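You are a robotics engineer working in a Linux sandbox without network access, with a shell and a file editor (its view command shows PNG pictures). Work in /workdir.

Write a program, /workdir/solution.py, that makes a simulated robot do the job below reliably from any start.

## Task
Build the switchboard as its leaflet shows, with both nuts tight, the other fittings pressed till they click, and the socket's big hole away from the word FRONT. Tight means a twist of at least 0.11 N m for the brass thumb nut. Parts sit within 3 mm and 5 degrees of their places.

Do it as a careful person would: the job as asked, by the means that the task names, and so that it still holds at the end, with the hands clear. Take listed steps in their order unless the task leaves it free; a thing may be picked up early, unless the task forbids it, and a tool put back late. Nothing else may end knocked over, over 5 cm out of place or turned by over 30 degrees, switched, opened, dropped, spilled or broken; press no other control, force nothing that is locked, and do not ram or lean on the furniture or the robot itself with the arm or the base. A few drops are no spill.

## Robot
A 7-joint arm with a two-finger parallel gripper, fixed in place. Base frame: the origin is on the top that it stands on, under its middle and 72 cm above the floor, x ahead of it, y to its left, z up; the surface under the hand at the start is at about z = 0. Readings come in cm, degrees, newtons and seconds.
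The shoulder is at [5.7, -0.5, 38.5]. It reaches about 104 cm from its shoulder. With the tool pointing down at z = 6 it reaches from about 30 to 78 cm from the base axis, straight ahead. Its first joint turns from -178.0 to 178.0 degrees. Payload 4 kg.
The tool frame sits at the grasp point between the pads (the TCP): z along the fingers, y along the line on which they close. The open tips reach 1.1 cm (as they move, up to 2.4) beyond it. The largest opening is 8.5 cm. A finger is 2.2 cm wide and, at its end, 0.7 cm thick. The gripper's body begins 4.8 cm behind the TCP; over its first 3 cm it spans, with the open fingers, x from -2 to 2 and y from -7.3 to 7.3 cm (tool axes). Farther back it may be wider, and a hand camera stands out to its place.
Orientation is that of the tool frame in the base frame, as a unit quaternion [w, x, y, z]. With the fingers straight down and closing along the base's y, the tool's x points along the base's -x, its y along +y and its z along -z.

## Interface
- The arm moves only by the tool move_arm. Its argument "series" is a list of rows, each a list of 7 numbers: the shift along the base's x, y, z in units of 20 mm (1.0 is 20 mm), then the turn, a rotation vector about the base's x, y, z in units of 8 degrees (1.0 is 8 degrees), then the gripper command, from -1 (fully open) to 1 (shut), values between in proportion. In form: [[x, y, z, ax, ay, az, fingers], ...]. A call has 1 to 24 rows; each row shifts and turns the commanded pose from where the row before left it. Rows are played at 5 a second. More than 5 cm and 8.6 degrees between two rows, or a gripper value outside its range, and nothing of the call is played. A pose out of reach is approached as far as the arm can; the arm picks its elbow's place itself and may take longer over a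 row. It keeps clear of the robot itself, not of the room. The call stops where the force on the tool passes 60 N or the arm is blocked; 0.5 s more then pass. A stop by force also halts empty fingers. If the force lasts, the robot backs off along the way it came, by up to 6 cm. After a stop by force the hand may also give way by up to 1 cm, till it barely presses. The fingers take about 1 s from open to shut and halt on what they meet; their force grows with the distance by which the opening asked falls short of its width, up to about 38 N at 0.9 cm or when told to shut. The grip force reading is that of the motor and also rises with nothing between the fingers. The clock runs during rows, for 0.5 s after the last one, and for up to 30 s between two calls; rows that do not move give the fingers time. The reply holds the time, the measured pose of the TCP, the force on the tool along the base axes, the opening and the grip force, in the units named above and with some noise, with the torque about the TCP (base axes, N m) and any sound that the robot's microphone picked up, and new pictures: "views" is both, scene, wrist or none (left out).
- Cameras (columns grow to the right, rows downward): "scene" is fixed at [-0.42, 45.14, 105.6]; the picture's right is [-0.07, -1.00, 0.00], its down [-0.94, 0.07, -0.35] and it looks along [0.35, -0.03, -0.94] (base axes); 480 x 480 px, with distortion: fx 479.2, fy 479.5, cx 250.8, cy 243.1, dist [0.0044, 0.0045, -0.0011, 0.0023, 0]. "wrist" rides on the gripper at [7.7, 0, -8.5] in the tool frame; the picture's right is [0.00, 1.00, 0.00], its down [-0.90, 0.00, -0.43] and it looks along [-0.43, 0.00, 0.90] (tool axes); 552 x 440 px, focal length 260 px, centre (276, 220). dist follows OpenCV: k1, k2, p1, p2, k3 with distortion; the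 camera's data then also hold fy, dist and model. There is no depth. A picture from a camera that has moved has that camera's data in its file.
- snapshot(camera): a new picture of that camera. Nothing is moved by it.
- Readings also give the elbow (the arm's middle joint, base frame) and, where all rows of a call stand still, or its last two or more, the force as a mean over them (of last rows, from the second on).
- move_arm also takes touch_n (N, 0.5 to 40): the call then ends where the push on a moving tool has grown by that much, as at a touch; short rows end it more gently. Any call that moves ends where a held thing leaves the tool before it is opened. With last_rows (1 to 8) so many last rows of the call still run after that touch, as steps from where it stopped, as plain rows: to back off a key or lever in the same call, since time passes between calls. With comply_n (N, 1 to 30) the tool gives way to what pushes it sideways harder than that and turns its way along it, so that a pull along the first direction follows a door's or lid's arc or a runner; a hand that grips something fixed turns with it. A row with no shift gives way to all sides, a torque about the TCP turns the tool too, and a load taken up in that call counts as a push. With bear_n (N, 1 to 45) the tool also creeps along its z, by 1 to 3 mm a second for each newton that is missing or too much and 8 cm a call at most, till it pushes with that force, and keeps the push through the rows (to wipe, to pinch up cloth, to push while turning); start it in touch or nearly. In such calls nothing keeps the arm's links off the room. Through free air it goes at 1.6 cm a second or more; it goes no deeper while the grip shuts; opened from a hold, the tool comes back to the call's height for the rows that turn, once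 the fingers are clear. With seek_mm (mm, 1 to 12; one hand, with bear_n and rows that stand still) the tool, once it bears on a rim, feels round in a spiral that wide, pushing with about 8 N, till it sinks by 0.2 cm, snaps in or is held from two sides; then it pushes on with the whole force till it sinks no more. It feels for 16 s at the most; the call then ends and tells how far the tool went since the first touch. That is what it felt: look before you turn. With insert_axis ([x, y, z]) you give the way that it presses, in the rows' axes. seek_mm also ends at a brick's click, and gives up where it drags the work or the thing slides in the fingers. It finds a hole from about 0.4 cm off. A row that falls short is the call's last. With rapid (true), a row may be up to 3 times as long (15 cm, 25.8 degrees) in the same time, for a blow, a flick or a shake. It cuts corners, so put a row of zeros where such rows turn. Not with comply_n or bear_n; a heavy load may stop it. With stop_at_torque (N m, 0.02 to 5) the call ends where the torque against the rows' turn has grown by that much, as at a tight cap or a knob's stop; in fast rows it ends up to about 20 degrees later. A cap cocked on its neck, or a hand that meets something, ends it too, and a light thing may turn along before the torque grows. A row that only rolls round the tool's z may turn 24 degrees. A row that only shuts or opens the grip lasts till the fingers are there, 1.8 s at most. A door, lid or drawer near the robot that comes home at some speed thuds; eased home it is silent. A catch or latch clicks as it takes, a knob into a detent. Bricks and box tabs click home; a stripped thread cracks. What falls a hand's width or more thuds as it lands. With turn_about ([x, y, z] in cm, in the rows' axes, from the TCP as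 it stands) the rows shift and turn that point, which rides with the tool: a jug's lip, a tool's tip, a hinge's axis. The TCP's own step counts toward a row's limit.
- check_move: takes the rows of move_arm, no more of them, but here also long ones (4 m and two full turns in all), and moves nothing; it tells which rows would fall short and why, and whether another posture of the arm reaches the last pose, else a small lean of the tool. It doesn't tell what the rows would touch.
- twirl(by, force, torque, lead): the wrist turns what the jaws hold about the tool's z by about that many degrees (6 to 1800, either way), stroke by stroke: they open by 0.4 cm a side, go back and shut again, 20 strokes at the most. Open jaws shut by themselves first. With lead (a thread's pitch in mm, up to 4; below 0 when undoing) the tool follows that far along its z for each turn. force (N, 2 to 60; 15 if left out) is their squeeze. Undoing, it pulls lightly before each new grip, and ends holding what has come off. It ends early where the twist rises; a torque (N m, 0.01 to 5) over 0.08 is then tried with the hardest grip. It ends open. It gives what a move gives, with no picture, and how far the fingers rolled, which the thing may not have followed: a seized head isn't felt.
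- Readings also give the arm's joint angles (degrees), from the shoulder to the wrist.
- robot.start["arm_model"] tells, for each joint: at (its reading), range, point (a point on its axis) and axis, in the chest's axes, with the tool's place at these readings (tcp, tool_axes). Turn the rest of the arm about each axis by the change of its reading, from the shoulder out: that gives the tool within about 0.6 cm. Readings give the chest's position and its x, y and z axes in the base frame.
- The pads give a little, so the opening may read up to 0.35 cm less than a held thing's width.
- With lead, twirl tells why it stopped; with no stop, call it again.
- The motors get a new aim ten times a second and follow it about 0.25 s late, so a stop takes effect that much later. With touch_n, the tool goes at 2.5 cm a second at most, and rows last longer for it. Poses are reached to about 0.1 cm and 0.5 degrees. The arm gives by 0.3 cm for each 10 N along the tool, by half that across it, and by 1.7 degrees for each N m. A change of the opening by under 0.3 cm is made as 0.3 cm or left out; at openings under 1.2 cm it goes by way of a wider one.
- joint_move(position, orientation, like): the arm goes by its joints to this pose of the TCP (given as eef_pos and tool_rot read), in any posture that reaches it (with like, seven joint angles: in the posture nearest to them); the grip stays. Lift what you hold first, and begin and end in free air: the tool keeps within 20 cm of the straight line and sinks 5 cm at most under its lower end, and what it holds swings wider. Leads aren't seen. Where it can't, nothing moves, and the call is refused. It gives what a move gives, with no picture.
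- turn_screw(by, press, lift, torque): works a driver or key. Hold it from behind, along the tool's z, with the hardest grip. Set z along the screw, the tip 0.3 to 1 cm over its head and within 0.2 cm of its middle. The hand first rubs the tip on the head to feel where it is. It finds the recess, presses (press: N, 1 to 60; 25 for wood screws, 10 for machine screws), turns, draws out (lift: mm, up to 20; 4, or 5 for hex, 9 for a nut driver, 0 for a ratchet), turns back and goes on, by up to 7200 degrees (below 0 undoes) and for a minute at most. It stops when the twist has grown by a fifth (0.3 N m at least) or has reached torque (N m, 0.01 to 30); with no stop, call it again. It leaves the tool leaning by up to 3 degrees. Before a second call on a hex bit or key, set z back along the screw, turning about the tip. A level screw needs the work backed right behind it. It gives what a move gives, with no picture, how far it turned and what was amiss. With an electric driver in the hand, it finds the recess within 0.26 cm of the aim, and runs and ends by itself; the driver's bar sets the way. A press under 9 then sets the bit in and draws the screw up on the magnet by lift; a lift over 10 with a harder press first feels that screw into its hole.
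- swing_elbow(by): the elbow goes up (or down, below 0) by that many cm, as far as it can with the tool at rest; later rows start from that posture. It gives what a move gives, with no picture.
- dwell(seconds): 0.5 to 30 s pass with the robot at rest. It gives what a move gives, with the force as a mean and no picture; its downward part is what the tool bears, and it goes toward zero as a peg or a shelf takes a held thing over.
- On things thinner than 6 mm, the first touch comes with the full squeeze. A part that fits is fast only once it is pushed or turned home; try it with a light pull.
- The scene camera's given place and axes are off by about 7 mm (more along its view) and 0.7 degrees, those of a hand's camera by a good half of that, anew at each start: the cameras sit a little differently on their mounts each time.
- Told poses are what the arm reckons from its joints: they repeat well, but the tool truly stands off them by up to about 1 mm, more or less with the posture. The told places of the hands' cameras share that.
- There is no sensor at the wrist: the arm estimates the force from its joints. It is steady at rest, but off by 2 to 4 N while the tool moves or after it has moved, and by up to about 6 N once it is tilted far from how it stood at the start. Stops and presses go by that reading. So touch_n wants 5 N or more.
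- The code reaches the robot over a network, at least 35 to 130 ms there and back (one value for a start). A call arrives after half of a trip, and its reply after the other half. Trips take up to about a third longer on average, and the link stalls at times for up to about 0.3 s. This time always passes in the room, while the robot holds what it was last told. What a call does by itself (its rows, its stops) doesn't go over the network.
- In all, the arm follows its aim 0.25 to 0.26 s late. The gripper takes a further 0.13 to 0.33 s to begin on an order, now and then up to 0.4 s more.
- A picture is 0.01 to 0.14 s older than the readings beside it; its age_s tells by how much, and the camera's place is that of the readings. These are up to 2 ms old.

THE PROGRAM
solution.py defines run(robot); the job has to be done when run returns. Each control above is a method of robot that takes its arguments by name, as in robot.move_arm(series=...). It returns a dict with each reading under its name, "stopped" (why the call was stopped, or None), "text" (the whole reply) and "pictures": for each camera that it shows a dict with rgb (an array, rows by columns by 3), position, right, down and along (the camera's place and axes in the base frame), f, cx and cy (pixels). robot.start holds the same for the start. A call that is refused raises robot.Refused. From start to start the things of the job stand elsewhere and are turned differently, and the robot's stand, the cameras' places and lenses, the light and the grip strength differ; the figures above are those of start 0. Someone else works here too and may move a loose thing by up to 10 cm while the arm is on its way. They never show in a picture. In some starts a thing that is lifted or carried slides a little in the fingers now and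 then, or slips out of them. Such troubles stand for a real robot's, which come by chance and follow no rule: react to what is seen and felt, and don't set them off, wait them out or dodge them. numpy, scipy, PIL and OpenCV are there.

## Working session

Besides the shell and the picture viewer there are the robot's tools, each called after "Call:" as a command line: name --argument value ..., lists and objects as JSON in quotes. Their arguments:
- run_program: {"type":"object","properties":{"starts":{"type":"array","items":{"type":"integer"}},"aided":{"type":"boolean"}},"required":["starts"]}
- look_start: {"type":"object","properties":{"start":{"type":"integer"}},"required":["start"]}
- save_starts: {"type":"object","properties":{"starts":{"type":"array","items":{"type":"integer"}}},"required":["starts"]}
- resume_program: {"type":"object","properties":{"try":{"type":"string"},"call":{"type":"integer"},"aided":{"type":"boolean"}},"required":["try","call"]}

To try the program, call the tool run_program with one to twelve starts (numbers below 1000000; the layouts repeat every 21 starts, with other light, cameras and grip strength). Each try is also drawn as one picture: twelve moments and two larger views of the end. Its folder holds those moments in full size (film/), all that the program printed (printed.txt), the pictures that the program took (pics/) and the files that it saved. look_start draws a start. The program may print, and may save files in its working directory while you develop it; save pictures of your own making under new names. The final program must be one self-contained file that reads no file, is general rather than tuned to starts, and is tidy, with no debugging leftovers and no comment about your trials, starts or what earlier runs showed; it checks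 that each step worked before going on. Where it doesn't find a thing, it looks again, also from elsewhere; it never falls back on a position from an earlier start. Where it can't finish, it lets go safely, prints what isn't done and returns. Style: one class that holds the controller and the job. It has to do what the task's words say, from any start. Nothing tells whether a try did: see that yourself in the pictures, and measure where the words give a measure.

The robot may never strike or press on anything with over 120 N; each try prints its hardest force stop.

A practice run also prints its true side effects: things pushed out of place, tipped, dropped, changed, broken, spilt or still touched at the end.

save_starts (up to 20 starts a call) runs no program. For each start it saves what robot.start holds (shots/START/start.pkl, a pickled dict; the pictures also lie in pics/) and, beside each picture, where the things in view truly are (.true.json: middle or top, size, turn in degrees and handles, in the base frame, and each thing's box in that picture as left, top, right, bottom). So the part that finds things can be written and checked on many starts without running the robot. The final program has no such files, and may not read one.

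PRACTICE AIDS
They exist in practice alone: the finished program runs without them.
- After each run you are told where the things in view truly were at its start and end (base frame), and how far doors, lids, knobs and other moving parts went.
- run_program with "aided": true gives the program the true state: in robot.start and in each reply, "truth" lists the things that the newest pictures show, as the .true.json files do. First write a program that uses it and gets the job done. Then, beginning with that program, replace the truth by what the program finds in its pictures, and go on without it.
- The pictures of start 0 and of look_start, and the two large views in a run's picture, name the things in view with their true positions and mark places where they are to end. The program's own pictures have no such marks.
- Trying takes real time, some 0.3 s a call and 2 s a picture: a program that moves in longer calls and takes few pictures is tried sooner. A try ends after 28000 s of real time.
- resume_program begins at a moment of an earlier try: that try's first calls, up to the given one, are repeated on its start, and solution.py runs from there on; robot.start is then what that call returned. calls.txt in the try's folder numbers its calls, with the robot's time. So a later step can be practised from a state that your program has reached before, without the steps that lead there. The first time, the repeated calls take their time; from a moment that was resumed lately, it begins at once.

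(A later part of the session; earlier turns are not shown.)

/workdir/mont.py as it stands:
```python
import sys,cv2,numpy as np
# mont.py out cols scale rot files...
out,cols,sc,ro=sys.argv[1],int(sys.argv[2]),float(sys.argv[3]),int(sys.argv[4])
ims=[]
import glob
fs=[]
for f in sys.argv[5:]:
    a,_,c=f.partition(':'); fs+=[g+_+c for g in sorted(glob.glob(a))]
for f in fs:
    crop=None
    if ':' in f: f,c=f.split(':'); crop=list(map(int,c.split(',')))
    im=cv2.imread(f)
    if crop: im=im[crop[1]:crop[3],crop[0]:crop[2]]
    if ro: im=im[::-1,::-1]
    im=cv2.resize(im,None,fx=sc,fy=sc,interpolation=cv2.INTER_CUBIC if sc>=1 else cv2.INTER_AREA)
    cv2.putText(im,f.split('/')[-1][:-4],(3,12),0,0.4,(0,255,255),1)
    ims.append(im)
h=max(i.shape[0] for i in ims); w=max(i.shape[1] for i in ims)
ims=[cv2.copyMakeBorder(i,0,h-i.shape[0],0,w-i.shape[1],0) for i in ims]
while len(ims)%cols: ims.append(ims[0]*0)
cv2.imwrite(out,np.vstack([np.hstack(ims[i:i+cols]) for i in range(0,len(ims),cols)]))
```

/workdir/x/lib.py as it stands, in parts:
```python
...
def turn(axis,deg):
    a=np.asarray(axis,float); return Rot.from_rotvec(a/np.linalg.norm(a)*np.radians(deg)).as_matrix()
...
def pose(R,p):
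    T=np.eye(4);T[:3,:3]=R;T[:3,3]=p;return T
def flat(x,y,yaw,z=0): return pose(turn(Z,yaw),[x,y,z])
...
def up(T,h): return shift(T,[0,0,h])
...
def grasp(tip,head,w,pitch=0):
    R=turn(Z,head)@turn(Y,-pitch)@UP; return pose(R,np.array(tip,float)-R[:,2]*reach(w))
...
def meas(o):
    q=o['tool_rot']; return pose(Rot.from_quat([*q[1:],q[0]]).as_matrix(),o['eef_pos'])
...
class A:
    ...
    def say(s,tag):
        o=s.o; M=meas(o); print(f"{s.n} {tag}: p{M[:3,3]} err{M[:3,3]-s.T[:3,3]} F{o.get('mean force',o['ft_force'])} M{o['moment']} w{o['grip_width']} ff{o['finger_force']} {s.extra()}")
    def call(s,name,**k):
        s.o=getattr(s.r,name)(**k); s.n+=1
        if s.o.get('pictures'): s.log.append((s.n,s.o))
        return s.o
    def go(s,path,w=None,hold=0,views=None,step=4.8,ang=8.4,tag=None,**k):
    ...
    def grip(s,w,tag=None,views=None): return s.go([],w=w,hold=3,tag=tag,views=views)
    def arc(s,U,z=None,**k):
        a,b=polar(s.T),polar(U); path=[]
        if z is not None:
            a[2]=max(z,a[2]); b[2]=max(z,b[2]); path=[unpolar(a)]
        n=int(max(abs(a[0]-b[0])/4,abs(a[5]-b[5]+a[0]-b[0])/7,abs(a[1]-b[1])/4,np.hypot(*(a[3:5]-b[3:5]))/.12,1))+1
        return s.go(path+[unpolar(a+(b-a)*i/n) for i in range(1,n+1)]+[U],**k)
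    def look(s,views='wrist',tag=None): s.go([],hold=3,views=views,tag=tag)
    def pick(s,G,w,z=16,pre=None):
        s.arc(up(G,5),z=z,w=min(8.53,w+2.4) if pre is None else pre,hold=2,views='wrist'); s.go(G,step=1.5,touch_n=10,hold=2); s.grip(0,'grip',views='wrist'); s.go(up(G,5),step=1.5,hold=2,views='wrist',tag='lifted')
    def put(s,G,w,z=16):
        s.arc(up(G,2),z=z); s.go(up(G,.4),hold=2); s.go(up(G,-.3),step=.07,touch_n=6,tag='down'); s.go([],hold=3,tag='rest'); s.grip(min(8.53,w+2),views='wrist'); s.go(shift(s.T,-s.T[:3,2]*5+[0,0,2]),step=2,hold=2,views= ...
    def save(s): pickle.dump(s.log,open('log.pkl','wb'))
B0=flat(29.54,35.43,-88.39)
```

View /workdir/v/a.png

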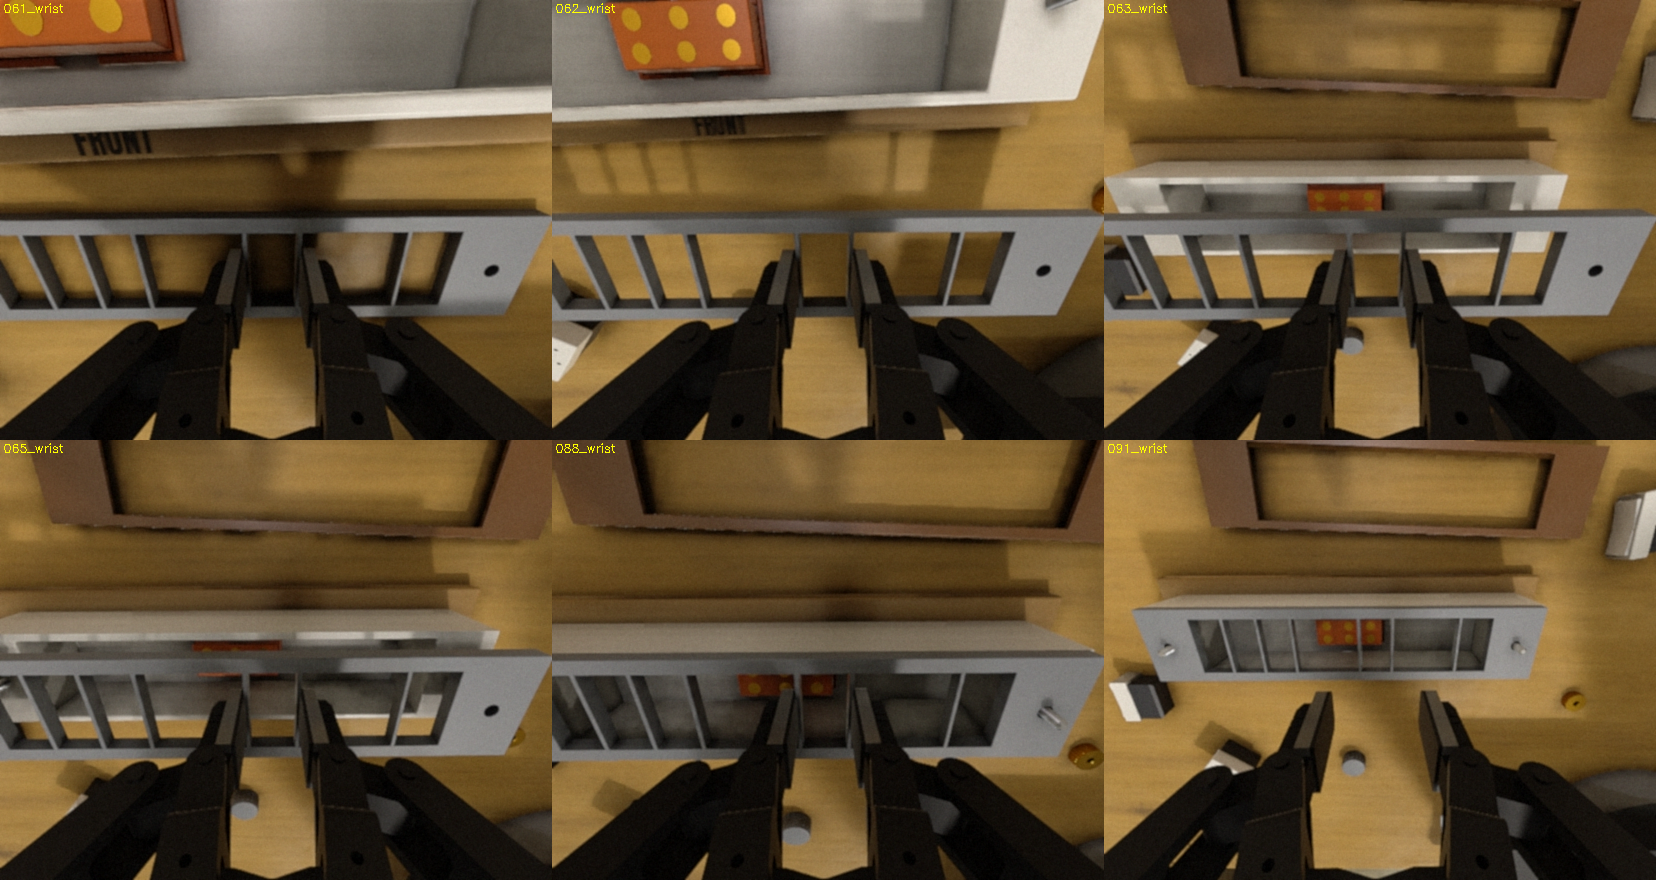

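```bash
cd /workdir; cat > x/e3.py <<'EOF'
def run(robot):
    a=A(robot,4)
    P=flat(21.45,11.9,37); G=grasp([0,0,.45],0,2.1,-20)
    a.pick(P@G,2.1,z=14)
    Q=flat(20,44,70); a.put(Q@G,2.1,z=14)
    G=grasp([0,0,.15],0,2.1)
    a.pick(Q@G,2.1,z=8)
    U=B0@flat(12.4,0,90,6.4)@G
    a.arc(up(U,3),z=14,hold=3,views='wrist',tag='hover')
    a.go(up(U,1.3),step=1,touch_n=8,hold=3,views='wrist',tag='low')
    for i in range(22):
        a.go(up(a.T,-.1),hold=3,tag='step')
        if a.o['mean force'][2]>7 or 'snap' in a.o['text']: break
    a.look(tag='in')
    a.save()
EOF
cat x/lib.py x/e3.py > solution.py
```

```text
(no output)
```

Call:
resume_program --try "011_start0" --call 69

```text
start 0: the program ran to its end; ended at 180 s after 29 calls; force stops 0; side effects: sw nut1 is still touched; picture: runs/012_start0/film.png
truly, at the start (base frame, cm): switchboard base middle [29.6, 35.3, 3.7], turned -88.0 degrees; grid frame middle [20.1, 32.2, 0.4], turned -90.0 degrees; terminal block middle [27.1, 70.2, 0.8], turned -75.0 degrees; brass thumb nut middle [36.0, 64.8, 0.5], turned -4.0 degrees; brass thumb nut middle [21.4, 11.8, 0.5], turned -52.0 degrees; rocker module middle [21.6, 56.6, 1.1], turned -92.0 degrees; rocker module middle [52.7, 77.3, 1.1], turned -58.0 degrees; rocker module middle [38.2, 12.5, 1.1], turned -80.0 degrees; fan regulator module middle [12.4, 49.5, 2.3], turned 51.0 degrees; red indicator module middle [52.8, 8.8, 1.1], turned 133.0 degrees; socket module middle [23.9, 79.8, 1.8], turned 77.0 degrees; black charger module middle [39.7, 59.4, 1.1], turned 55.0 degrees; cover plate middle [40.1, 31.5, 0.7], turned -90.0 degrees; regulator knob middle [12.2, 35.5, 0.8], turned -139.0 degrees; arcade stick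 leaflet middle [58.1, -20.5, 13.3], turned -90.0 degrees; ball top middle [38.8, -2.2, 1.6], turned -90.0 degrees
truly, at the end (base frame, cm): switchboard base middle [29.5, 35.3, 3.7], turned -89.0 degrees; grid frame middle [19.8, 32.2, 0.4], turned -95.0 degrees; terminal block middle [29.5, 35.3, 2.4], turned -89.0 degrees; brass thumb nut middle [36.0, 64.8, 0.5], turned -4.0 degrees; brass thumb nut middle [29.8, 22.9, 7.3], turned -65.0 degrees; rocker module middle [21.6, 56.6, 1.1], turned -92.0 degrees; rocker module middle [52.7, 77.3, 1.1], turned -58.0 degrees; rocker module middle [38.2, 12.5, 1.1], turned -80.0 degrees; fan regulator module middle [12.4, 49.5, 2.3], turned 51.0 degrees; socket module middle [23.9, 79.8, 1.8], turned 77.0 degrees; black charger module middle [39.7, 59.4, 1.1], turned 55.0 degrees; cover plate middle [40.1, 31.5, 0.7], turned -90.0 degrees; regulator knob middle [12.2, 35.5, 0.8], turned -139.0 degrees; steel thumb nut middle [28.8, 3.5, 0.5], turned -90.0 degrees; steel thumb nut middle [34.8, 3.5, 0.5], turned -90.0 degrees; shaft sleeve middle [30.8, -2.5, 1.7], turned -90.0 degrees
3 grip: p[22.14 12.34  2.7 ] err[ 0.03 -0.06 -0.03] F[-1.06, -0.85, 1.71] M[0.24, -0.32, 0.09] w2.08 ff37.3 
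4 lifted: p[22.16 12.31  7.71] err[ 0.05 -0.09 -0.02] F[-1.51, 1.42, 1.15] M[-0.04, -0.4, -0.02] w2.08 ff38.2 
7 down: p[20.28 44.81  3.44] err[-0.    0.03  1.01] F[-1.7, -0.3, 0.4] M[0.06, -0.19, -0.03] w2.08 ff38.1 stopped in row 5: the force on the tool changed by as much as was asked; the commanded pose now lies on the row's line, as far along as the tool got
8 rest: p[20.31 44.81  3.44] err[0.03 0.   0.  ] F[-1.63, -0.18, 0.78] M[0.07, -0.13, -0.05] w2.08 ff38.2 
13 grip: p[20.08 44.17  3.21] err[0.08 0.17 0.63] F[-0.39, 0.74, 13.59] M[-0.39, -0.13, -0.29] w2.08 ff38.0 
14 lifted: p[20.03 43.92  7.53] err[ 0.03 -0.08 -0.05] F[-2.05, 0.6, 0.97] M[-0.23, -0.3, -0.07] w2.08 ff37.5 
15 hover: p[29.9  23.   11.92] err[ 0.01 -0.03 -0.06] F[1.02, -1.27, 1.16] M[0.13, -0.03, 0.11] w2.05 ff37.7 
16 low: p[29.91 22.99 10.25] err[ 0.02 -0.04 -0.03] F[-0.25, -0.17, 3.17] M[0.01, -0.16, 0.14] w2.05 ff38.4 
17 step: p[29.91 22.99 10.15] err[ 0.02 -0.04 -0.03] F[0.21, 0.5, 2.81] M[-0.03, -0.08, 0.22] w2.05 ff38.0 
18 step: p[29.91 23.   10.04] err[ 0.02 -0.03 -0.04] F[-1.18, 0.84, 3.11] M[-0.08, -0.36, 0.03] w2.05 ff37.5 
19 step: p[29.92 22.98  9.93] err[ 0.03 -0.05 -0.05] F[-1.18, -0.16, 2.24] M[0.1, -0.31, 0.03] w2.05 ff37.7 
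20 step: p[29.9  22.99  9.82] err[ 0.01 -0.04 -0.06] F[-0.95, -0.34, 0.71] M[0.11, -0.34, -0.06] w2.05 ff38.0 
21 step: p[29.93 23.01  9.77] err[ 0.04 -0.02 -0.01] F[-0.74, 0.23, 0.23] M[-0.04, -0.3, -0.01] w2.05 ff38.0 
22 step: p[29.95 22.99  9.67] err[ 0.06 -0.04 -0.01] F[-0.01, 0.71, 0.05] M[-0.13, -0.21, 0.03] w1.97 ff38.4 
23 step: p[29.99 23.    9.62] err[ 0.1  -0.03  0.04] F[1.59, 0.63, 1.57] M[-0.13, -0.13, -0.04] w1.97 ff37.8 
24 step: p[29.99 23.02  9.61] err[ 0.1  -0.01  0.13] F[2.02, 0.38, 2.87] M[-0.15, -0.15, -0.04] w1.97 ff37.6 
25 step: p[29.98 22.98  9.35] err[ 0.09 -0.05 -0.03] F[2.73, -0.29, 2.0] M[-0.11, -0.13, 0.03] w1.97 ff37.7 
26 step: p[29.91 22.97  9.25] err[ 0.02 -0.06 -0.03] F[1.53, 0.17, 3.44] M[-0.11, -0.18, 0.11] w1.97 ff37.6 
27 step: p[29.91 22.97  9.25] err[ 0.02 -0.06  0.07] F[0.49, -0.06, 5.72] M[-0.12, -0.13, 0.09] w1.97 ff37.4 
28 step: p[29.91 22.97  9.25] err[ 0.02 -0.06  0.17] F[0.17, -0.32, 8.34] M[-0.13, -0.13, 0.1] w1.97 ff37.4 
29 in: p[29.91 22.97  9.25] err[ 0.02 -0.06  0.17] F[0.17, -0.31, 8.28] M[-0.13, -0.17, 0.1] w1.97 ff37.6
```

```bash
cd /workdir; tail -1 runs/012_start0/calls.txt; python3 mont.py v/a.png 4 1 0 $(ls runs/012_start0/pics/*wrist.png | tail -12| sed 's/$/:76,100,476,400/')
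```

```text
98 180.0 s move_arm
```

View /workdir/v/a.png

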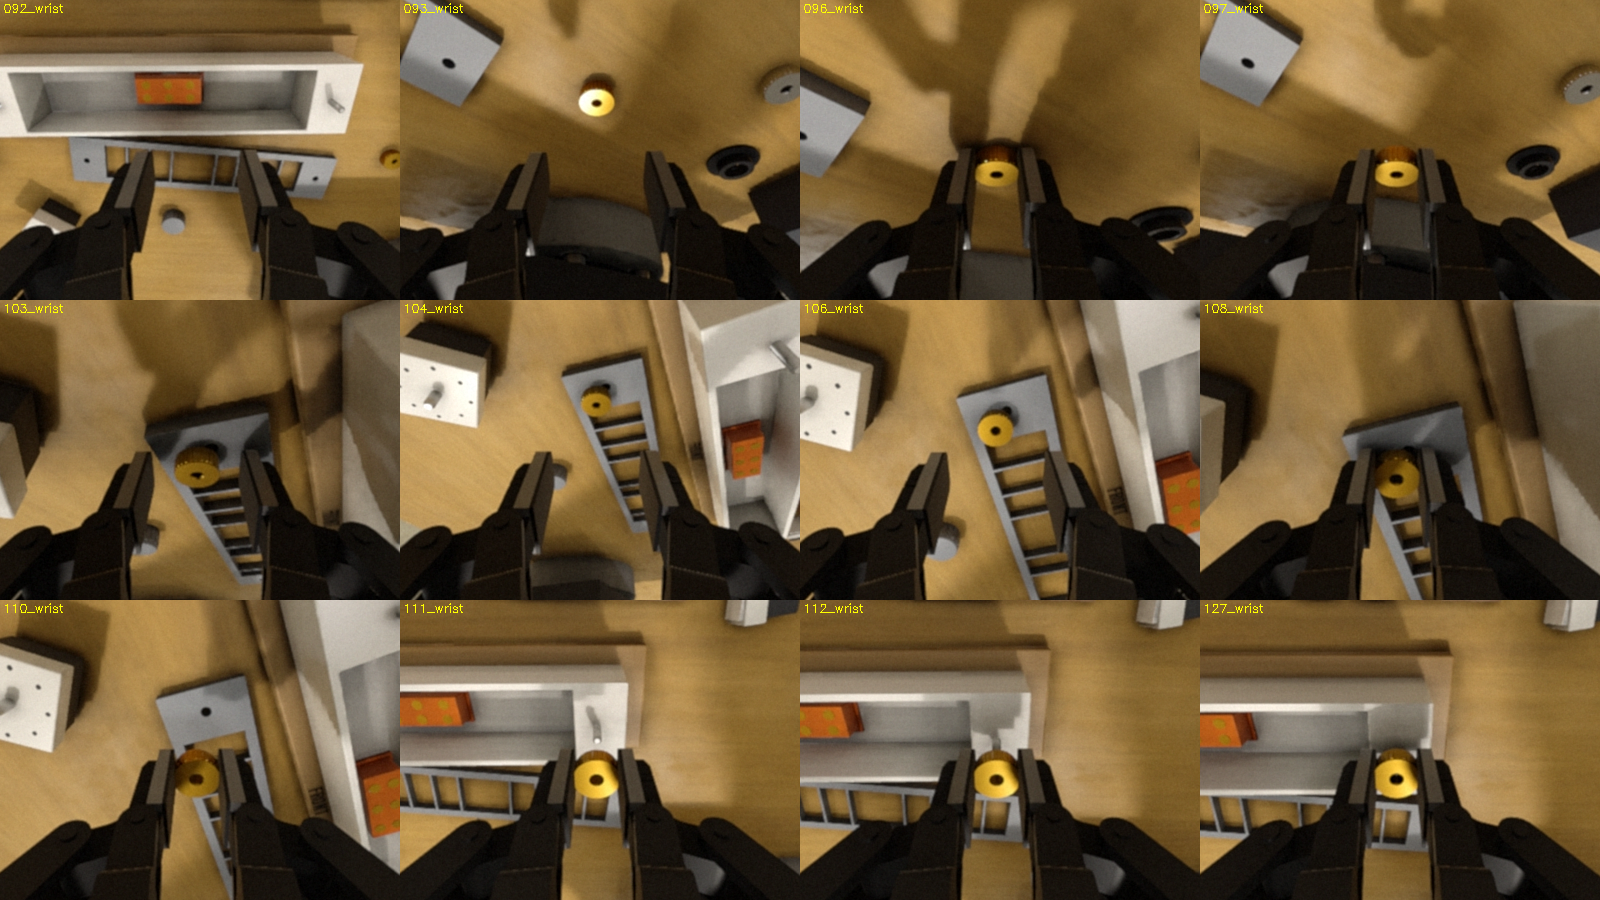

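```bash
cd /workdir; ls runs/012_start0/film runs/012_start0/pics; sed -n 40,52p runs/012_start0/calls.txt; sed -n 40,52p runs/011_start0/calls.txt
```

```text
runs/012_start0/film:
00_78s.png
01_85s.png
02_96s.png
03_102s.png
04_108s.png
05_115s.png
06_131s.png
07_138s.png
08_146s.png
09_154s.png
10_172s.png
11_180s.png

runs/012_start0/pics:
092_wrist.json
092_wrist.png
093_wrist.json
093_wrist.png
096_wrist.json
096_wrist.png
097_wrist.json
097_wrist.png
103_wrist.json
103_wrist.png
104_wrist.json
104_wrist.png
106_wrist.json
106_wrist.png
108_wrist.json
108_wrist.png
110_wrist.json
110_wrist.png
111_wrist.json
111_wrist.png
112_wrist.json
112_wrist.png
127_wrist.json
127_wrist.png
40 75.5 s move_arm
41 77.6 s move_arm
42 79.8 s move_arm
43 82.1 s move_arm
44 85.1 s move_arm
45 87.1 s move_arm
46 88.8 s move_arm
47 91.2 s move_arm
48 93.5 s move_arm
49 95.0 s move_arm
50 96.4 s move_arm
51 97.8 s move_arm
52 99.2 s move_arm
40 75.5 s move_arm
41 77.6 s move_arm
42 79.8 s move_arm
43 82.1 s move_arm
44 85.1 s move_arm
45 87.1 s move_arm
46 89.0 s move_arm
47 91.4 s move_arm
48 93.8 s move_arm
49 95.2 s move_arm
50 96.6 s move_arm
51 98.0 s move_arm
52 99.4 s move_arm
```

View /workdir/runs/012_start0/film.png

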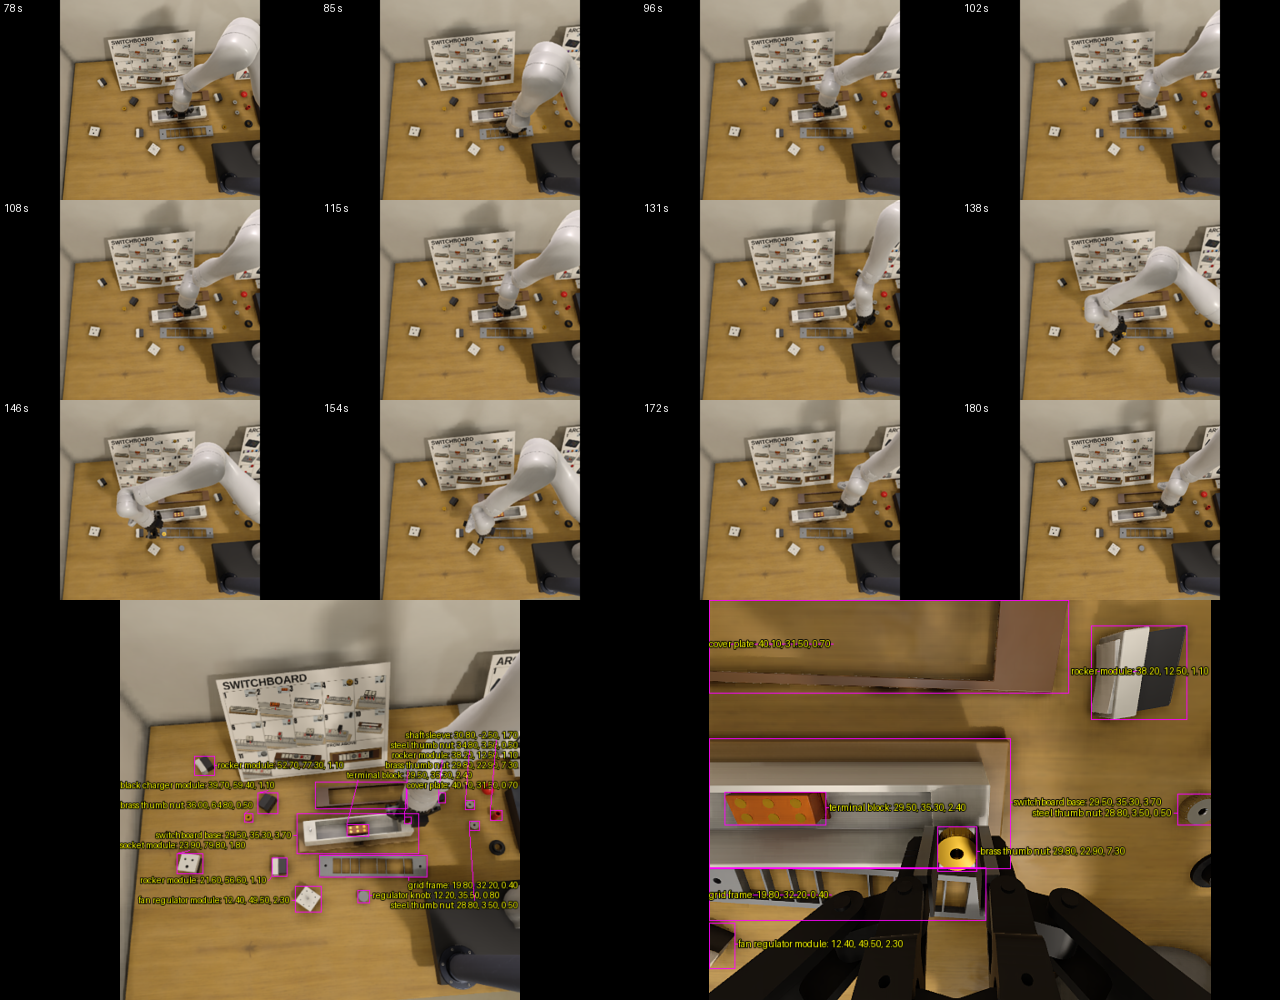

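```bash
cd /workdir; cat > x/e4.py <<'EOF'
def term(a):
    P=flat(27.1,70.35,-75); G=grasp([0,0,.55],90,5.4,15)
    a.pick(P@G,5.4)
    Q=flat(20,66,-90); a.put(Q@G,5.4,z=10)
    G=grasp([0,0,.7],90,5.4)
    a.pick(Q@G,5.4,z=10)
    U=B0@flat(0,0,0,1.65)@G
    a.arc(up(U,8),z=16); a.go(up(U,1),step=1,touch_n=8); a.go(up(U,-1.2),step=.2,hold=2,tag='press')
    a.go(up(U,-.2),hold=2);a.grip(6.4,tag='open'); a.go(up(a.T,9),step=2,hold=3,views='wrist',tag='out')
def grid(a):
    P=flat(20.11,32.40,-90.28); G=grasp([2.35,0,.08],90,2.59)
    a.pick(P@G,2.59,z=14)
    U=B0@flat(0,0,0,5.6)@G
    a.arc(up(U,5),z=15,hold=3,views='wrist',tag='hover')
    a.go(up(U,2.2),step=1,touch_n=8,hold=3); a.go(up(U,-.3),step=.15,touch_n=8,tag='down'); a.go([],hold=3,tag='rest')
    a.grip(4,tag='open'); a.go(up(a.T,9),step=2,hold=3,views='wrist',tag='out')
def nut(a,P,pitch,Q,x):
    G=grasp([0,0,.45],0,2.1,pitch)
    a.pick(P@G,2.1,z=14)
    a.put(Q@G,2.1,z=14)
    G=grasp([0,0,.15],0,2.1)
    a.pick(Q@G,2.1,z=8)
    U=B0@flat(x,0,90,6.4)@G
    a.arc(up(U,3),z=14,hold=3,views='wrist',tag='hover')
    a.go(up(U,1.3),step=1,touch_n=8,hold=3); a.go(up(U,0),step=.1,touch_n=6,tag='down'); a.go([],hold=3,tag='rest',views='wrist')
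def run(robot):
    a=A(robot)
    grid(a)
    nut(a,flat(21.45,11.9,37),-20,flat(22,47,70),12.4)
    for i in range(8):
        a.call('twirl',by=180,force=15,torque=.15,lead=1); a.T=meas(a.o); a.say('twirl')
    a.w=4; a.look(tag='after')
    a.save()
EOF
cat x/lib.py x/e4.py > solution.py
```

```text
(no output)
```

Call:
run_program --starts '[0]'

```text
start 0: the program ran to its end; ended at 87 s after 38 calls; force stops 0; side effects: none; picture: runs/013_start0/film.png
truly, at the start (base frame, cm): switchboard base middle [29.6, 35.3, 3.7], turned -88.0 degrees; grid frame middle [20.1, 32.2, 0.4], turned -90.0 degrees; terminal block middle [27.1, 70.2, 0.8], turned -75.0 degrees; brass thumb nut middle [36.0, 64.8, 0.5], turned -4.0 degrees; brass thumb nut middle [21.4, 11.8, 0.5], turned -52.0 degrees; rocker module middle [21.6, 56.6, 1.1], turned -92.0 degrees; rocker module middle [52.7, 77.3, 1.1], turned -58.0 degrees; rocker module middle [38.2, 12.5, 1.1], turned -80.0 degrees; fan regulator module middle [12.4, 49.5, 2.3], turned 51.0 degrees; red indicator module middle [52.8, 8.8, 1.1], turned 133.0 degrees; socket module middle [23.9, 79.8, 1.8], turned 77.0 degrees; black charger module middle [39.7, 59.4, 1.1], turned 55.0 degrees; cover plate middle [40.1, 31.5, 0.7], turned -90.0 degrees; regulator knob middle [12.2, 35.5, 0.8], turned -139.0 degrees; arcade stick leaflet middle [58.1, -20.5, 13.3], turned -90.0 degrees; ball top middle [38.8, -2.2, 1.6], turned -90.0 degrees
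truly, at the end (base frame, cm): switchboard base middle [29.6, 35.3, 3.7], turned -88.0 degrees; grid frame middle [29.6, 35.3, 6.0], turned -89.0 degrees; terminal block middle [27.1, 70.2, 0.8], turned -75.0 degrees; brass thumb nut middle [36.0, 64.8, 0.5], turned -4.0 degrees; brass thumb nut middle [21.9, 47.1, 0.5], turned -19.0 degrees; rocker module middle [21.6, 56.6, 1.1], turned -92.0 degrees; rocker module middle [52.7, 77.3, 1.1], turned -58.0 degrees; rocker module middle [38.2, 12.5, 1.1], turned -80.0 degrees; fan regulator module middle [12.4, 49.5, 2.3], turned 51.0 degrees; socket module middle [23.9, 79.8, 1.8], turned 77.0 degrees; black charger module middle [39.7, 59.4, 1.1], turned 55.0 degrees; cover plate middle [40.1, 31.5, 0.7], turned -90.0 degrees; regulator knob middle [12.2, 35.5, 0.8], turned -139.0 degrees; steel thumb nut middle [28.8, 3.5, 0.5], turned -90.0 degrees; steel thumb nut middle [34.8, 3.5, 0.5], turned -90.0 degrees; shaft sleeve middle [30.8, -2.5, 1.7], turned -90.0 degrees
] w2.08 ff37.2 
23 None: p[22.09 47.1   4.28] err[0.09 0.1  1.7 ] F[-0.2, -1.6, 3.4] M[0.29, -0.24, 0.22] w4.48 ff0.6 stopped in row 4: the force on the tool changed by as much as was asked; the commanded pose now lies on the row's line, as far along as the tool got
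24 grip: p[22.14 47.07  4.3 ] err[ 0.05 -0.03  0.02] F[-0.41, 0.74, 1.72] M[-0.33, -0.24, 0.14] w0.0 ff29.1 
25 lifted: p[22.03 46.91  7.52] err[ 0.03 -0.09 -0.06] F[0.0, 1.25, 2.86] M[-0.15, -0.06, -0.1] w0.0 ff28.4 
26 hover: p[29.89 22.93 11.94] err[ 0.   -0.1  -0.04] F[-1.19, 0.44, 2.18] M[-0.26, -0.24, -0.05] w0.0 ff28.7 
28 down: p[29.91 22.97  9.75] err[ 0.02 -0.06  0.77] F[-1.1, 0.2, 3.4] M[-0.21, -0.16, 0.05] w0.0 ff28.6 stopped in row 10: the force on the tool changed by as much as was asked; the commanded pose now lies on the row's line, as far along as the tool got
29 rest: p[29.9  22.97  9.75] err[-0.01  0.    0.  ] F[-1.08, 0.2, 3.33] M[-0.2, -0.17, 0.06] w0.0 ff29.2 
30 twirl: p[29.9  22.97  9.76] err[0. 0. 0.] F[-1.09, 0.21, 3.31] M[-0.21, -0.15, 0.06] w0.0 ff28.8 fingers rolled: 0.0 | strokes: 0 | stopped: the jaws are shut, and hold nothing
31 twirl: p[29.9  22.97  9.76] err[0. 0. 0.] F[-1.1, 0.18, 3.32] M[-0.2, -0.16, 0.06] w0.0 ff28.5 fingers rolled: 0.0 | strokes: 0 | stopped: the jaws are shut, and hold nothing
32 twirl: p[29.9  22.97  9.76] err[0. 0. 0.] F[-1.1, 0.2, 3.32] M[-0.21, -0.15, 0.06] w0.0 ff28.8 fingers rolled: 0.0 | strokes: 0 | stopped: the jaws are shut, and hold nothing
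33 twirl: p[29.9  22.97  9.76] err[0. 0. 0.] F[-1.13, 0.2, 3.32] M[-0.19, -0.18, 0.06] w0.0 ff28.8 fingers rolled: 0.0 | strokes: 0 | stopped: the jaws are shut, and hold nothing
34 twirl: p[29.9  22.97  9.76] err[0. 0. 0.] F[-1.13, 0.19, 3.31] M[-0.18, -0.17, 0.07] w0.0 ff28.7 fingers rolled: 0.0 | strokes: 0 | stopped: the jaws are shut, and hold nothing
35 twirl: p[29.9  22.97  9.76] err[0. 0. 0.] F[-1.14, 0.17, 3.25] M[-0.21, -0.16, 0.06] w0.0 ff28.2 fingers rolled: 0.0 | strokes: 0 | stopped: the jaws are shut, and hold nothing
36 twirl: p[29.9  22.97  9.76] err[0. 0. 0.] F[-1.11, 0.18, 3.25] M[-0.2, -0.18, 0.06] w0.0 ff28.5 fingers rolled: 0.0 | strokes: 0 | stopped: the jaws are shut, and hold nothing
37 twirl: p[29.9  22.97  9.76] err[0. 0. 0.] F[-1.1, 0.16, 3.26] M[-0.17, -0.16, 0.06] w0.0 ff29.1 fingers rolled: 0.0 | strokes: 0 | stopped: the jaws are shut, and hold nothing
38 after: p[29.9  22.97  9.75] err[ 0.    0.   -0.01] F[-0.74, 0.21, 3.44] M[-0.13, -0.04, 0.06] w4.0 ff0.0
```

```bash
cd /workdir; sed -i 's/flat(22,47,70)/flat(13,63,80)/' x/e4.py; cat x/lib.py x/e4.py > solution.py
```

```text
(no output)
```

Call:
run_program --starts '[0]'

```text
start 0: the program ran to its end; ended at 157 s after 42 calls; force stops 0; side effects: none; picture: runs/014_start0/film.png
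truly, at the start (base frame, cm): switchboard base middle [29.6, 35.3, 3.7], turned -88.0 degrees; grid frame middle [20.1, 32.2, 0.4], turned -90.0 degrees; terminal block middle [27.1, 70.2, 0.8], turned -75.0 degrees; brass thumb nut middle [36.0, 64.8, 0.5], turned -4.0 degrees; brass thumb nut middle [21.4, 11.8, 0.5], turned -52.0 degrees; rocker module middle [21.6, 56.6, 1.1], turned -92.0 degrees; rocker module middle [52.7, 77.3, 1.1], turned -58.0 degrees; rocker module middle [38.2, 12.5, 1.1], turned -80.0 degrees; fan regulator module middle [12.4, 49.5, 2.3], turned 51.0 degrees; red indicator module middle [52.8, 8.8, 1.1], turned 133.0 degrees; socket module middle [23.9, 79.8, 1.8], turned 77.0 degrees; black charger module middle [39.7, 59.4, 1.1], turned 55.0 degrees; cover plate middle [40.1, 31.5, 0.7], turned -90.0 degrees; regulator knob middle [12.2, 35.5, 0.8], turned -139.0 degrees; arcade stick leaflet middle [58.1, -20.5, 13.3], turned -90.0 degrees; ball top middle [38.8, -2.2, 1.6], turned -90.0 degrees
truly, at the end (base frame, cm): switchboard base middle [29.5, 35.2, 3.7], turned -89.0 degrees; grid frame middle [29.5, 35.3, 6.0], turned -89.0 degrees; terminal block middle [27.1, 70.2, 0.8], turned -75.0 degrees; brass thumb nut middle [36.0, 64.8, 0.5], turned -4.0 degrees; brass thumb nut middle [31.8, 18.1, 1.0], turned -88.0 degrees; rocker module middle [21.6, 56.6, 1.1], turned -92.0 degrees; rocker module middle [52.7, 77.3, 1.1], turned -58.0 degrees; rocker module middle [38.2, 12.5, 1.1], turned -80.0 degrees; fan regulator module middle [12.4, 49.5, 2.3], turned 51.0 degrees; red indicator module middle [52.8, 8.8, 1.1], turned 133.0 degrees; socket module middle [23.9, 79.8, 1.8], turned 77.0 degrees; black charger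 module middle [39.7, 59.4, 1.1], turned 55.0 degrees; cover plate middle [40.1, 31.5, 0.7], turned -90.0 degrees; regulator knob middle [12.2, 35.5, 0.8], turned -139.0 degrees; steel thumb nut middle [28.8, 3.5, 0.5], turned -90.0 degrees; steel thumb nut middle [34.8, 3.5, 0.5], turned -90.0 degrees
12.83 63.12  2.77] err[-0.31 -0.7   0.34] F[0.23, 0.24, 7.69] M[-0.01, -0.3, 0.12] w2.05 ff37.7 
25 None: p[12.82 63.21  3.38] err[-0.62 -2.29 -5.75] F[-1.1, -0.6, 1.9] M[0.18, -0.14, -0.16] w4.13 ff0.1 out of reach, approached as far as the arm can: row 1 (row 1: joint 4 at its end (1 is at the shoulder); short by 0.9 cm and 0.0 degrees)
28 grip: p[13.   62.98  2.68] err[ 0.   -0.02  0.1 ] F[0.37, -0.54, 1.83] M[0.16, 0.03, -0.01] w1.97 ff37.7 
29 lifted: p[13.01 63.02  7.65] err[0.01 0.02 0.07] F[-1.13, 0.79, 1.56] M[-0.24, -0.37, -0.07] w1.97 ff37.2 
30 hover: p[29.89 22.95 12.09] err[ 0.   -0.08  0.11] F[0.05, 1.15, 0.59] M[-0.17, -0.11, 0.1] w1.97 ff37.6 
32 down: p[29.88 23.02 10.01] err[-0.01 -0.01  1.03] F[0.7, 1.1, 1.9] M[-0.25, -0.09, 0.06] w1.97 ff38.3 stopped in row 8: the force on the tool changed by as much as was asked; the commanded pose now lies on the row's line, as far along as the tool got
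33 rest: p[29.87 23.02 10.01] err[-0.01  0.    0.  ] F[0.64, 1.03, 1.96] M[-0.21, -0.1, 0.07] w1.97 ff37.9 
34 twirl: p[29.97 22.97  9.98] err[0. 0. 0.] F[-0.26, 0.91, 2.4] M[-0.29, -0.1, 0.0] w2.97 ff0.1 fingers rolled: 180.0 | strokes: 2
35 twirl: p[30.34 23.23  9.79] err[0. 0. 0.] F[1.38, 1.83, 2.14] M[-0.23, 0.05, 0.1] w0.92 ff38.1 fingers rolled: 0.0 | strokes: 0 | stopped: the grip shut on nothing
36 twirl: p[29.86 22.65  9.73] err[0. 0. 0.] F[-0.12, -0.25, 2.05] M[0.05, 0.04, 0.02] w0.0 ff30.6 fingers rolled: 130.0 | strokes: 2 | stopped: the grip shut on nothing
37 twirl: p[29.86 22.66  9.73] err[0. 0. 0.] F[-0.25, -0.31, 1.51] M[0.04, 0.06, 0.02] w0.0 ff30.6 fingers rolled: 0.0 | strokes: 0 | stopped: the jaws are shut, and hold nothing
38 twirl: p[29.86 22.66  9.73] err[0. 0. 0.] F[-0.22, -0.32, 1.5] M[0.02, 0.03, 0.01] w0.0 ff30.7 fingers rolled: 0.0 | strokes: 0 | stopped: the jaws are shut, and hold nothing
39 twirl: p[29.86 22.66  9.73] err[0. 0. 0.] F[-0.24, -0.29, 1.49] M[0.06, 0.03, 0.01] w0.0 ff30.6 fingers rolled: 0.0 | strokes: 0 | stopped: the jaws are shut, and hold nothing
40 twirl: p[29.86 22.66  9.73] err[0. 0. 0.] F[-0.21, -0.32, 1.53] M[0.07, 0.08, 0.01] w0.0 ff30.7 fingers rolled: 0.0 | strokes: 0 | stopped: the jaws are shut, and hold nothing
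41 twirl: p[29.86 22.66  9.73] err[0. 0. 0.] F[-0.25, -0.29, 1.53] M[0.01, 0.06, 0.0] w0.0 ff30.4 fingers rolled: 0.0 | strokes: 0 | stopped: the jaws are shut, and hold nothing
42 after: p[29.86 22.65  9.73] err[ 0.   -0.01  0.  ] F[0.39, -0.63, 1.29] M[0.13, -0.1, 0.04] w4.0 ff0.0
```

```bash
cd /workdir; python3 - <<'EOF'
s=open('x/e4.py').read()
s=s.replace('flat(13,63,80)','flat(13,57,80)')
s=s.replace("a.go([],hold=3,tag='rest',views='wrist')\ndef run","""a.go([],hold=3,tag='rest',views='wrist')
    a.go([],hold=4,bear_n=8,seek_mm=3,tag='seek',views='wrist')
def run""")
open('x/e4.py','w').write(s)
EOF
cat x/lib.py x/e4.py > solution.py
```

```text
(no output)
```

Call:
run_program --starts '[0]'

```text
start 0: the program ran to its end; ended at 263 s after 39 calls; force stops 0; side effects: none; picture: runs/015_start0/film.png
truly, at the start (base frame, cm): switchboard base middle [29.6, 35.3, 3.7], turned -88.0 degrees; grid frame middle [20.1, 32.2, 0.4], turned -90.0 degrees; terminal block middle [27.1, 70.2, 0.8], turned -75.0 degrees; brass thumb nut middle [36.0, 64.8, 0.5], turned -4.0 degrees; brass thumb nut middle [21.4, 11.8, 0.5], turned -52.0 degrees; rocker module middle [21.6, 56.6, 1.1], turned -92.0 degrees; rocker module middle [52.7, 77.3, 1.1], turned -58.0 degrees; rocker module middle [38.2, 12.5, 1.1], turned -80.0 degrees; fan regulator module middle [12.4, 49.5, 2.3], turned 51.0 degrees; red indicator module middle [52.8, 8.8, 1.1], turned 133.0 degrees; socket module middle [23.9, 79.8, 1.8], turned 77.0 degrees; black charger module middle [39.7, 59.4, 1.1], turned 55.0 degrees; cover plate middle [40.1, 31.5, 0.7], turned -90.0 degrees; regulator knob middle [12.2, 35.5, 0.8], turned -139.0 degrees; arcade stick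 leaflet middle [58.1, -20.5, 13.3], turned -90.0 degrees; ball top middle [38.8, -2.2, 1.6], turned -90.0 degrees
truly, at the end (base frame, cm): switchboard base middle [29.5, 35.2, 3.7], turned -89.0 degrees; grid frame middle [29.4, 35.3, 6.0], turned -89.0 degrees; terminal block middle [27.1, 70.2, 0.8], turned -75.0 degrees; brass thumb nut middle [36.0, 64.8, 0.5], turned -4.0 degrees; brass thumb nut middle [29.7, 22.8, 7.0], turned -66.0 degrees; rocker module middle [21.6, 56.6, 1.1], turned -92.0 degrees; rocker module middle [52.7, 77.3, 1.1], turned -58.0 degrees; rocker module middle [38.2, 12.5, 1.1], turned -80.0 degrees; fan regulator module middle [12.4, 49.5, 2.3], turned 51.0 degrees; red indicator module middle [52.8, 8.8, 1.1], turned 133.0 degrees; socket module middle [23.9, 79.8, 1.8], turned 77.0 degrees; black charger module middle [39.7, 59.4, 1.1], turned 55.0 degrees; cover plate middle [40.1, 31.5, 0.7], turned -90.0 degrees; regulator knob middle [12.2, 35.5, 0.8], turned -139.0 degrees; steel thumb nut middle [28.8, 3.5, 0.5], turned -90.0 degrees; steel thumb nut middle [34.8, 3.5, 0.5], turned -90.0 degrees
[13.08 57.91  2.69] err[-0.06  0.09  0.26] F[1.0, 0.5, 1.6] M[-0.07, -0.01, -0.01] w2.08 ff37.7 stopped in row 10: the force on the tool changed by as much as was asked; the commanded pose now lies on the row's line, as far along as the tool got
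19 rest: p[13.08 57.91  2.69] err[0. 0. 0.] F[1.1, 0.54, 1.31] M[-0.04, 0.06, -0.05] w2.08 ff37.7 
24 grip: p[12.95 57.01  2.65] err[-0.05  0.01  0.07] F[-0.6, 0.39, 2.45] M[-0.04, -0.24, 0.06] w2.08 ff37.4 
25 lifted: p[13.02 56.99  7.57] err[ 0.02 -0.01 -0.01] F[0.07, 1.38, 1.27] M[-0.21, -0.21, -0.14] w2.08 ff38.2 
26 hover: p[29.91 23.   11.97] err[ 0.02 -0.03 -0.01] F[-0.3, 0.54, 2.76] M[-0.07, -0.28, -0.04] w2.05 ff37.6 
28 down: p[29.91 22.94  9.47] err[ 0.02 -0.09  0.49] F[-0.2, -1.4, 2.6] M[-0.23, -0.22, 0.01] w1.97 ff38.0 stopped in row 10: the force on the tool changed by as much as was asked; the commanded pose now lies on the row's line, as far along as the tool got
29 rest: p[29.91 22.94  9.47] err[0. 0. 0.] F[-0.35, -1.32, 2.8] M[-0.24, -0.27, 0.0] w1.97 ff38.2 
30 seek: p[29.89 22.79  9.35] err[-0.02 -0.15 -0.12] F[-1.59, 0.48, 9.05] M[-0.09, -0.27, 0.03] w1.92 ff37.8 the tool went since the first touch: [-0.01, -0.12, -0.12] | stopped in row 4: it sank and bears again, or is held from two sides; the commanded pose is now the measured one
31 twirl: p[29.71 23.    9.34] err[0. 0. 0.] F[0.14, 0.86, 2.06] M[-0.18, -0.15, 0.02] w2.97 ff0.1 fingers rolled: 180.0 | strokes: 2
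32 twirl: p[29.76 22.83  9.31] err[0. 0. 0.] F[-0.46, -0.27, 2.37] M[-0.09, -0.13, 0.09] w2.97 ff0.0 fingers rolled: 180.0 | strokes: 3
33 twirl: p[29.73 22.81  9.25] err[0. 0. 0.] F[0.79, 1.7, 0.8] M[-0.38, 0.13, -0.1] w2.97 ff0.0 fingers rolled: 180.0 | strokes: 3
34 twirl: p[29.72 22.8   9.27] err[0. 0. 0.] F[1.66, 2.11, 1.73] M[-0.21, 0.21, -0.02] w2.97 ff0.0 fingers rolled: 180.0 | strokes: 3
35 twirl: p[29.72 22.81  9.15] err[0. 0. 0.] F[-0.44, 2.13, 2.06] M[-0.32, -0.08, 0.03] w2.97 ff0.0 fingers rolled: 180.0 | strokes: 3
36 twirl: p[29.77 22.82  9.07] err[0. 0. 0.] F[-0.7, 0.62, 1.57] M[-0.24, -0.12, -0.16] w2.97 ff0.0 fingers rolled: 180.0 | strokes: 3
37 twirl: p[29.73 22.82  9.11] err[0. 0. 0.] F[0.26, 0.7, 1.04] M[-0.17, -0.01, 0.07] w2.97 ff0.2 fingers rolled: 180.0 | strokes: 3
38 twirl: p[29.73 22.83  9.06] err[0. 0. 0.] F[0.09, 1.2, 2.21] M[-0.11, -0.07, -0.01] w2.97 ff0.1 fingers rolled: 180.0 | strokes: 3
39 after: p[29.73 22.82  9.06] err[ 0.   -0.01  0.  ] F[-0.03, 1.23, 2.16] M[-0.18, -0.09, -0.01] w3.97 ff0.0
```

```bash
cd /workdir; cat > x/e5.py <<'EOF'
def run(robot):
    a=A(robot,4)
    for i in range(8):
        a.call('twirl',by=360,force=15,torque=.15,lead=.7); a.T=meas(a.o); a.say('twirl')
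        if a.o['stopped'] or 'stopped' in a.o['text']: print(a.o['text']); print({k:v for k,v in a.o.items() if k not in('text','pictures')}); break
    a.w=3; a.look(tag='after')
    a.grip(0,tag='grip'); a.go([],hold=3,tag='zero')
    for i in range(8):
        a.go(pose(a.T[:3,:3]@turn(Z,1.5),a.T[:3,3]),hold=3,tag='twist'); print(a.o['joint angles'][6])
        if a.o['moment'][2]>.35: break
    a.grip(4,tag='open'); a.go(up(a.T,5),hold=3,views='wrist')
    a.save()
EOF
cat x/lib.py x/e5.py > solution.py
```

```text
(no output)
```

Call:
resume_program --try "015_start0" --call 38

```text
start 0: the program ran to its end; ended at 367 s after 16 calls; force stops 0; side effects: none; picture: runs/016_start0/film.png
truly, at the start (base frame, cm): switchboard base middle [29.6, 35.3, 3.7], turned -88.0 degrees; grid frame middle [20.1, 32.2, 0.4], turned -90.0 degrees; terminal block middle [27.1, 70.2, 0.8], turned -75.0 degrees; brass thumb nut middle [36.0, 64.8, 0.5], turned -4.0 degrees; brass thumb nut middle [21.4, 11.8, 0.5], turned -52.0 degrees; rocker module middle [21.6, 56.6, 1.1], turned -92.0 degrees; rocker module middle [52.7, 77.3, 1.1], turned -58.0 degrees; rocker module middle [38.2, 12.5, 1.1], turned -80.0 degrees; fan regulator module middle [12.4, 49.5, 2.3], turned 51.0 degrees; red indicator module middle [52.8, 8.8, 1.1], turned 133.0 degrees; socket module middle [23.9, 79.8, 1.8], turned 77.0 degrees; black charger module middle [39.7, 59.4, 1.1], turned 55.0 degrees; cover plate middle [40.1, 31.5, 0.7], turned -90.0 degrees; regulator knob middle [12.2, 35.5, 0.8], turned -139.0 degrees; arcade stick leaflet middle [58.1, -20.5, 13.3], turned -90.0 degrees; ball top middle [38.8, -2.2, 1.6], turned -90.0 degrees
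truly, at the end (base frame, cm): switchboard base middle [29.5, 35.2, 3.7], turned -89.0 degrees; grid frame middle [29.4, 35.3, 6.0], turned -89.0 degrees; terminal block middle [27.1, 70.2, 0.8], turned -75.0 degrees; brass thumb nut middle [36.0, 64.8, 0.5], turned -4.0 degrees; brass thumb nut middle [29.7, 22.8, 6.8], turned -93.0 degrees; rocker module middle [21.6, 56.6, 1.1], turned -92.0 degrees; rocker module middle [52.7, 77.3, 1.1], turned -58.0 degrees; rocker module middle [38.2, 12.5, 1.1], turned -80.0 degrees; fan regulator module middle [12.4, 49.5, 2.3], turned 51.0 degrees; socket module middle [23.9, 79.8, 1.8], turned 77.0 degrees; black charger module middle [39.7, 59.4, 1.1], turned 55.0 degrees; cover plate middle [40.1, 31.5, 0.7], turned -90.0 degrees; regulator knob middle [12.2, 35.5, 0.8], turned -139.0 degrees; steel thumb nut middle [28.8, 3.5, 0.5], turned -90.0 degrees; steel thumb nut middle [34.8, 3.5, 0.5], turned -90.0 degrees; shaft sleeve middle [30.8, -2.5, 1.7], turned -90.0 degrees
0 | strokes: 3
3 twirl: p[29.71 22.84  8.83] err[0. 0. 0.] F[-1.17, 0.89, 0.83] M[-0.21, -0.21, -0.06] w2.97 ff0.0 fingers rolled: 2.0 | strokes: 2 | stopped: the twist at the wrist rose to the torque asked for
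t: 348.1
eef_pos: [29.71, 22.84, 8.83]
tool_rot: [0.003, 0.991, -0.137, 0.004]
ft_force: [-1.2, 1.0, 0.9]
mean force: [-1.17, 0.89, 0.83]
moment: [-0.21, -0.21, -0.06]
grip_width: 2.97
finger_force: 0.0
joint angles: [49.0, 40.1, 6.4, 129.4, -18.7, 11.2, -41.3]
elbow: [24.2, 20.12, 70.59]
chest position: [0.0, 0.01, 38.48]
chest axes: [[1.0, 0.0, 0.0], [0.0, 1.0, 0.0], [0.0, 0.0, 1.0]]
fingers rolled: 2.0
strokes: 2
stopped: the twist at the wrist rose to the torque asked for
{'stopped': 'the twist at the wrist rose to the torque asked for', 't': 348.1, 'eef_pos': [29.71, 22.84, 8.83], 'tool_rot': [0.003, 0.991, -0.137, 0.004], 'ft_force': [-1.2, 1.0, 0.9], 'mean force': [-1.17, 0.89, 0.83], 'moment': [-0.21, -0.21, -0.06], 'grip_width': 2.97, 'finger_force': 0.0, 'joint angles': [49.0, 40.1, 6.4, 129.4, -18.7, 11.2, -41.3], 'elbow': [24.2, 20.12, 70.59], 'chest position': [0.0, 0.01, 38.48], 'chest axes': [[1.0, 0.0, 0.0], [0.0, 1.0, 0.0], [0.0, 0.0, 1.0]], 'fingers rolled': 2.0, 'strokes': 2}
4 after: p[29.71 22.84  8.83] err[0. 0. 0.] F[-1.13, 0.85, 0.84] M[-0.22, -0.19, -0.06] w2.97 ff0.0 
5 grip: p[29.71 22.84  8.83] err[0. 0. 0.] F[-1.1, 0.72, 0.95] M[-0.15, -0.14, -0.03] w1.92 ff37.8 
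6 zero: p[29.71 22.84  8.83] err[0. 0. 0.] F[-1.07, 0.72, 1.1] M[-0.22, -0.19, 0.05] w1.92 ff38.1 
7 twist: p[29.71 22.84  8.83] err[0. 0. 0.] F[-1.09, 0.1, -0.34] M[-0.04, -0.13, 0.02] w1.92 ff38.0 
-42.0
8 twist: p[29.71 22.84  8.83] err[0. 0. 0.] F[-1.9, 0.52, -0.46] M[-0.16, -0.19, -0.04] w1.92 ff38.2 
-42.7
9 twist: p[29.71 22.84  8.83] err[0. 0. 0.] F[-1.62, -0.22, 0.33] M[0.05, -0.28, 0.1] w1.97 ff37.8 
-43.4
10 twist: p[29.71 22.84  8.83] err[0. 0. 0.] F[-1.04, -1.09, 0.55] M[0.14, -0.01, -0.01] w1.97 ff37.6 
-44.2
11 twist: p[29.71 22.84  8.83] err[0. 0. 0.] F[-0.61, -1.18, 2.04] M[0.18, -0.17, 0.2] w1.97 ff37.8 
-45.0
12 twist: p[29.71 22.84  8.83] err[0. 0. 0.] F[-0.55, -0.05, 1.22] M[-0.01, -0.15, 0.12] w1.97 ff37.8 
-45.9
13 twist: p[29.71 22.84  8.83] err[0. 0. 0.] F[-0.53, -0.5, 2.21] M[0.05, -0.07, 0.19] w1.97 ff38.1 
-46.6
14 twist: p[29.7  22.84  8.83] err[-0.01  0.    0.  ] F[-0.49, 0.78, 2.57] M[-0.32, -0.05, 0.27] w1.97 ff37.5 
-47.4
15 open: p[29.7  22.84  8.83] err[-0.01  0.    0.  ] F[-0.56, 0.95, 2.15] M[-0.24, -0.13, 0.05] w3.97 ff0.0
```

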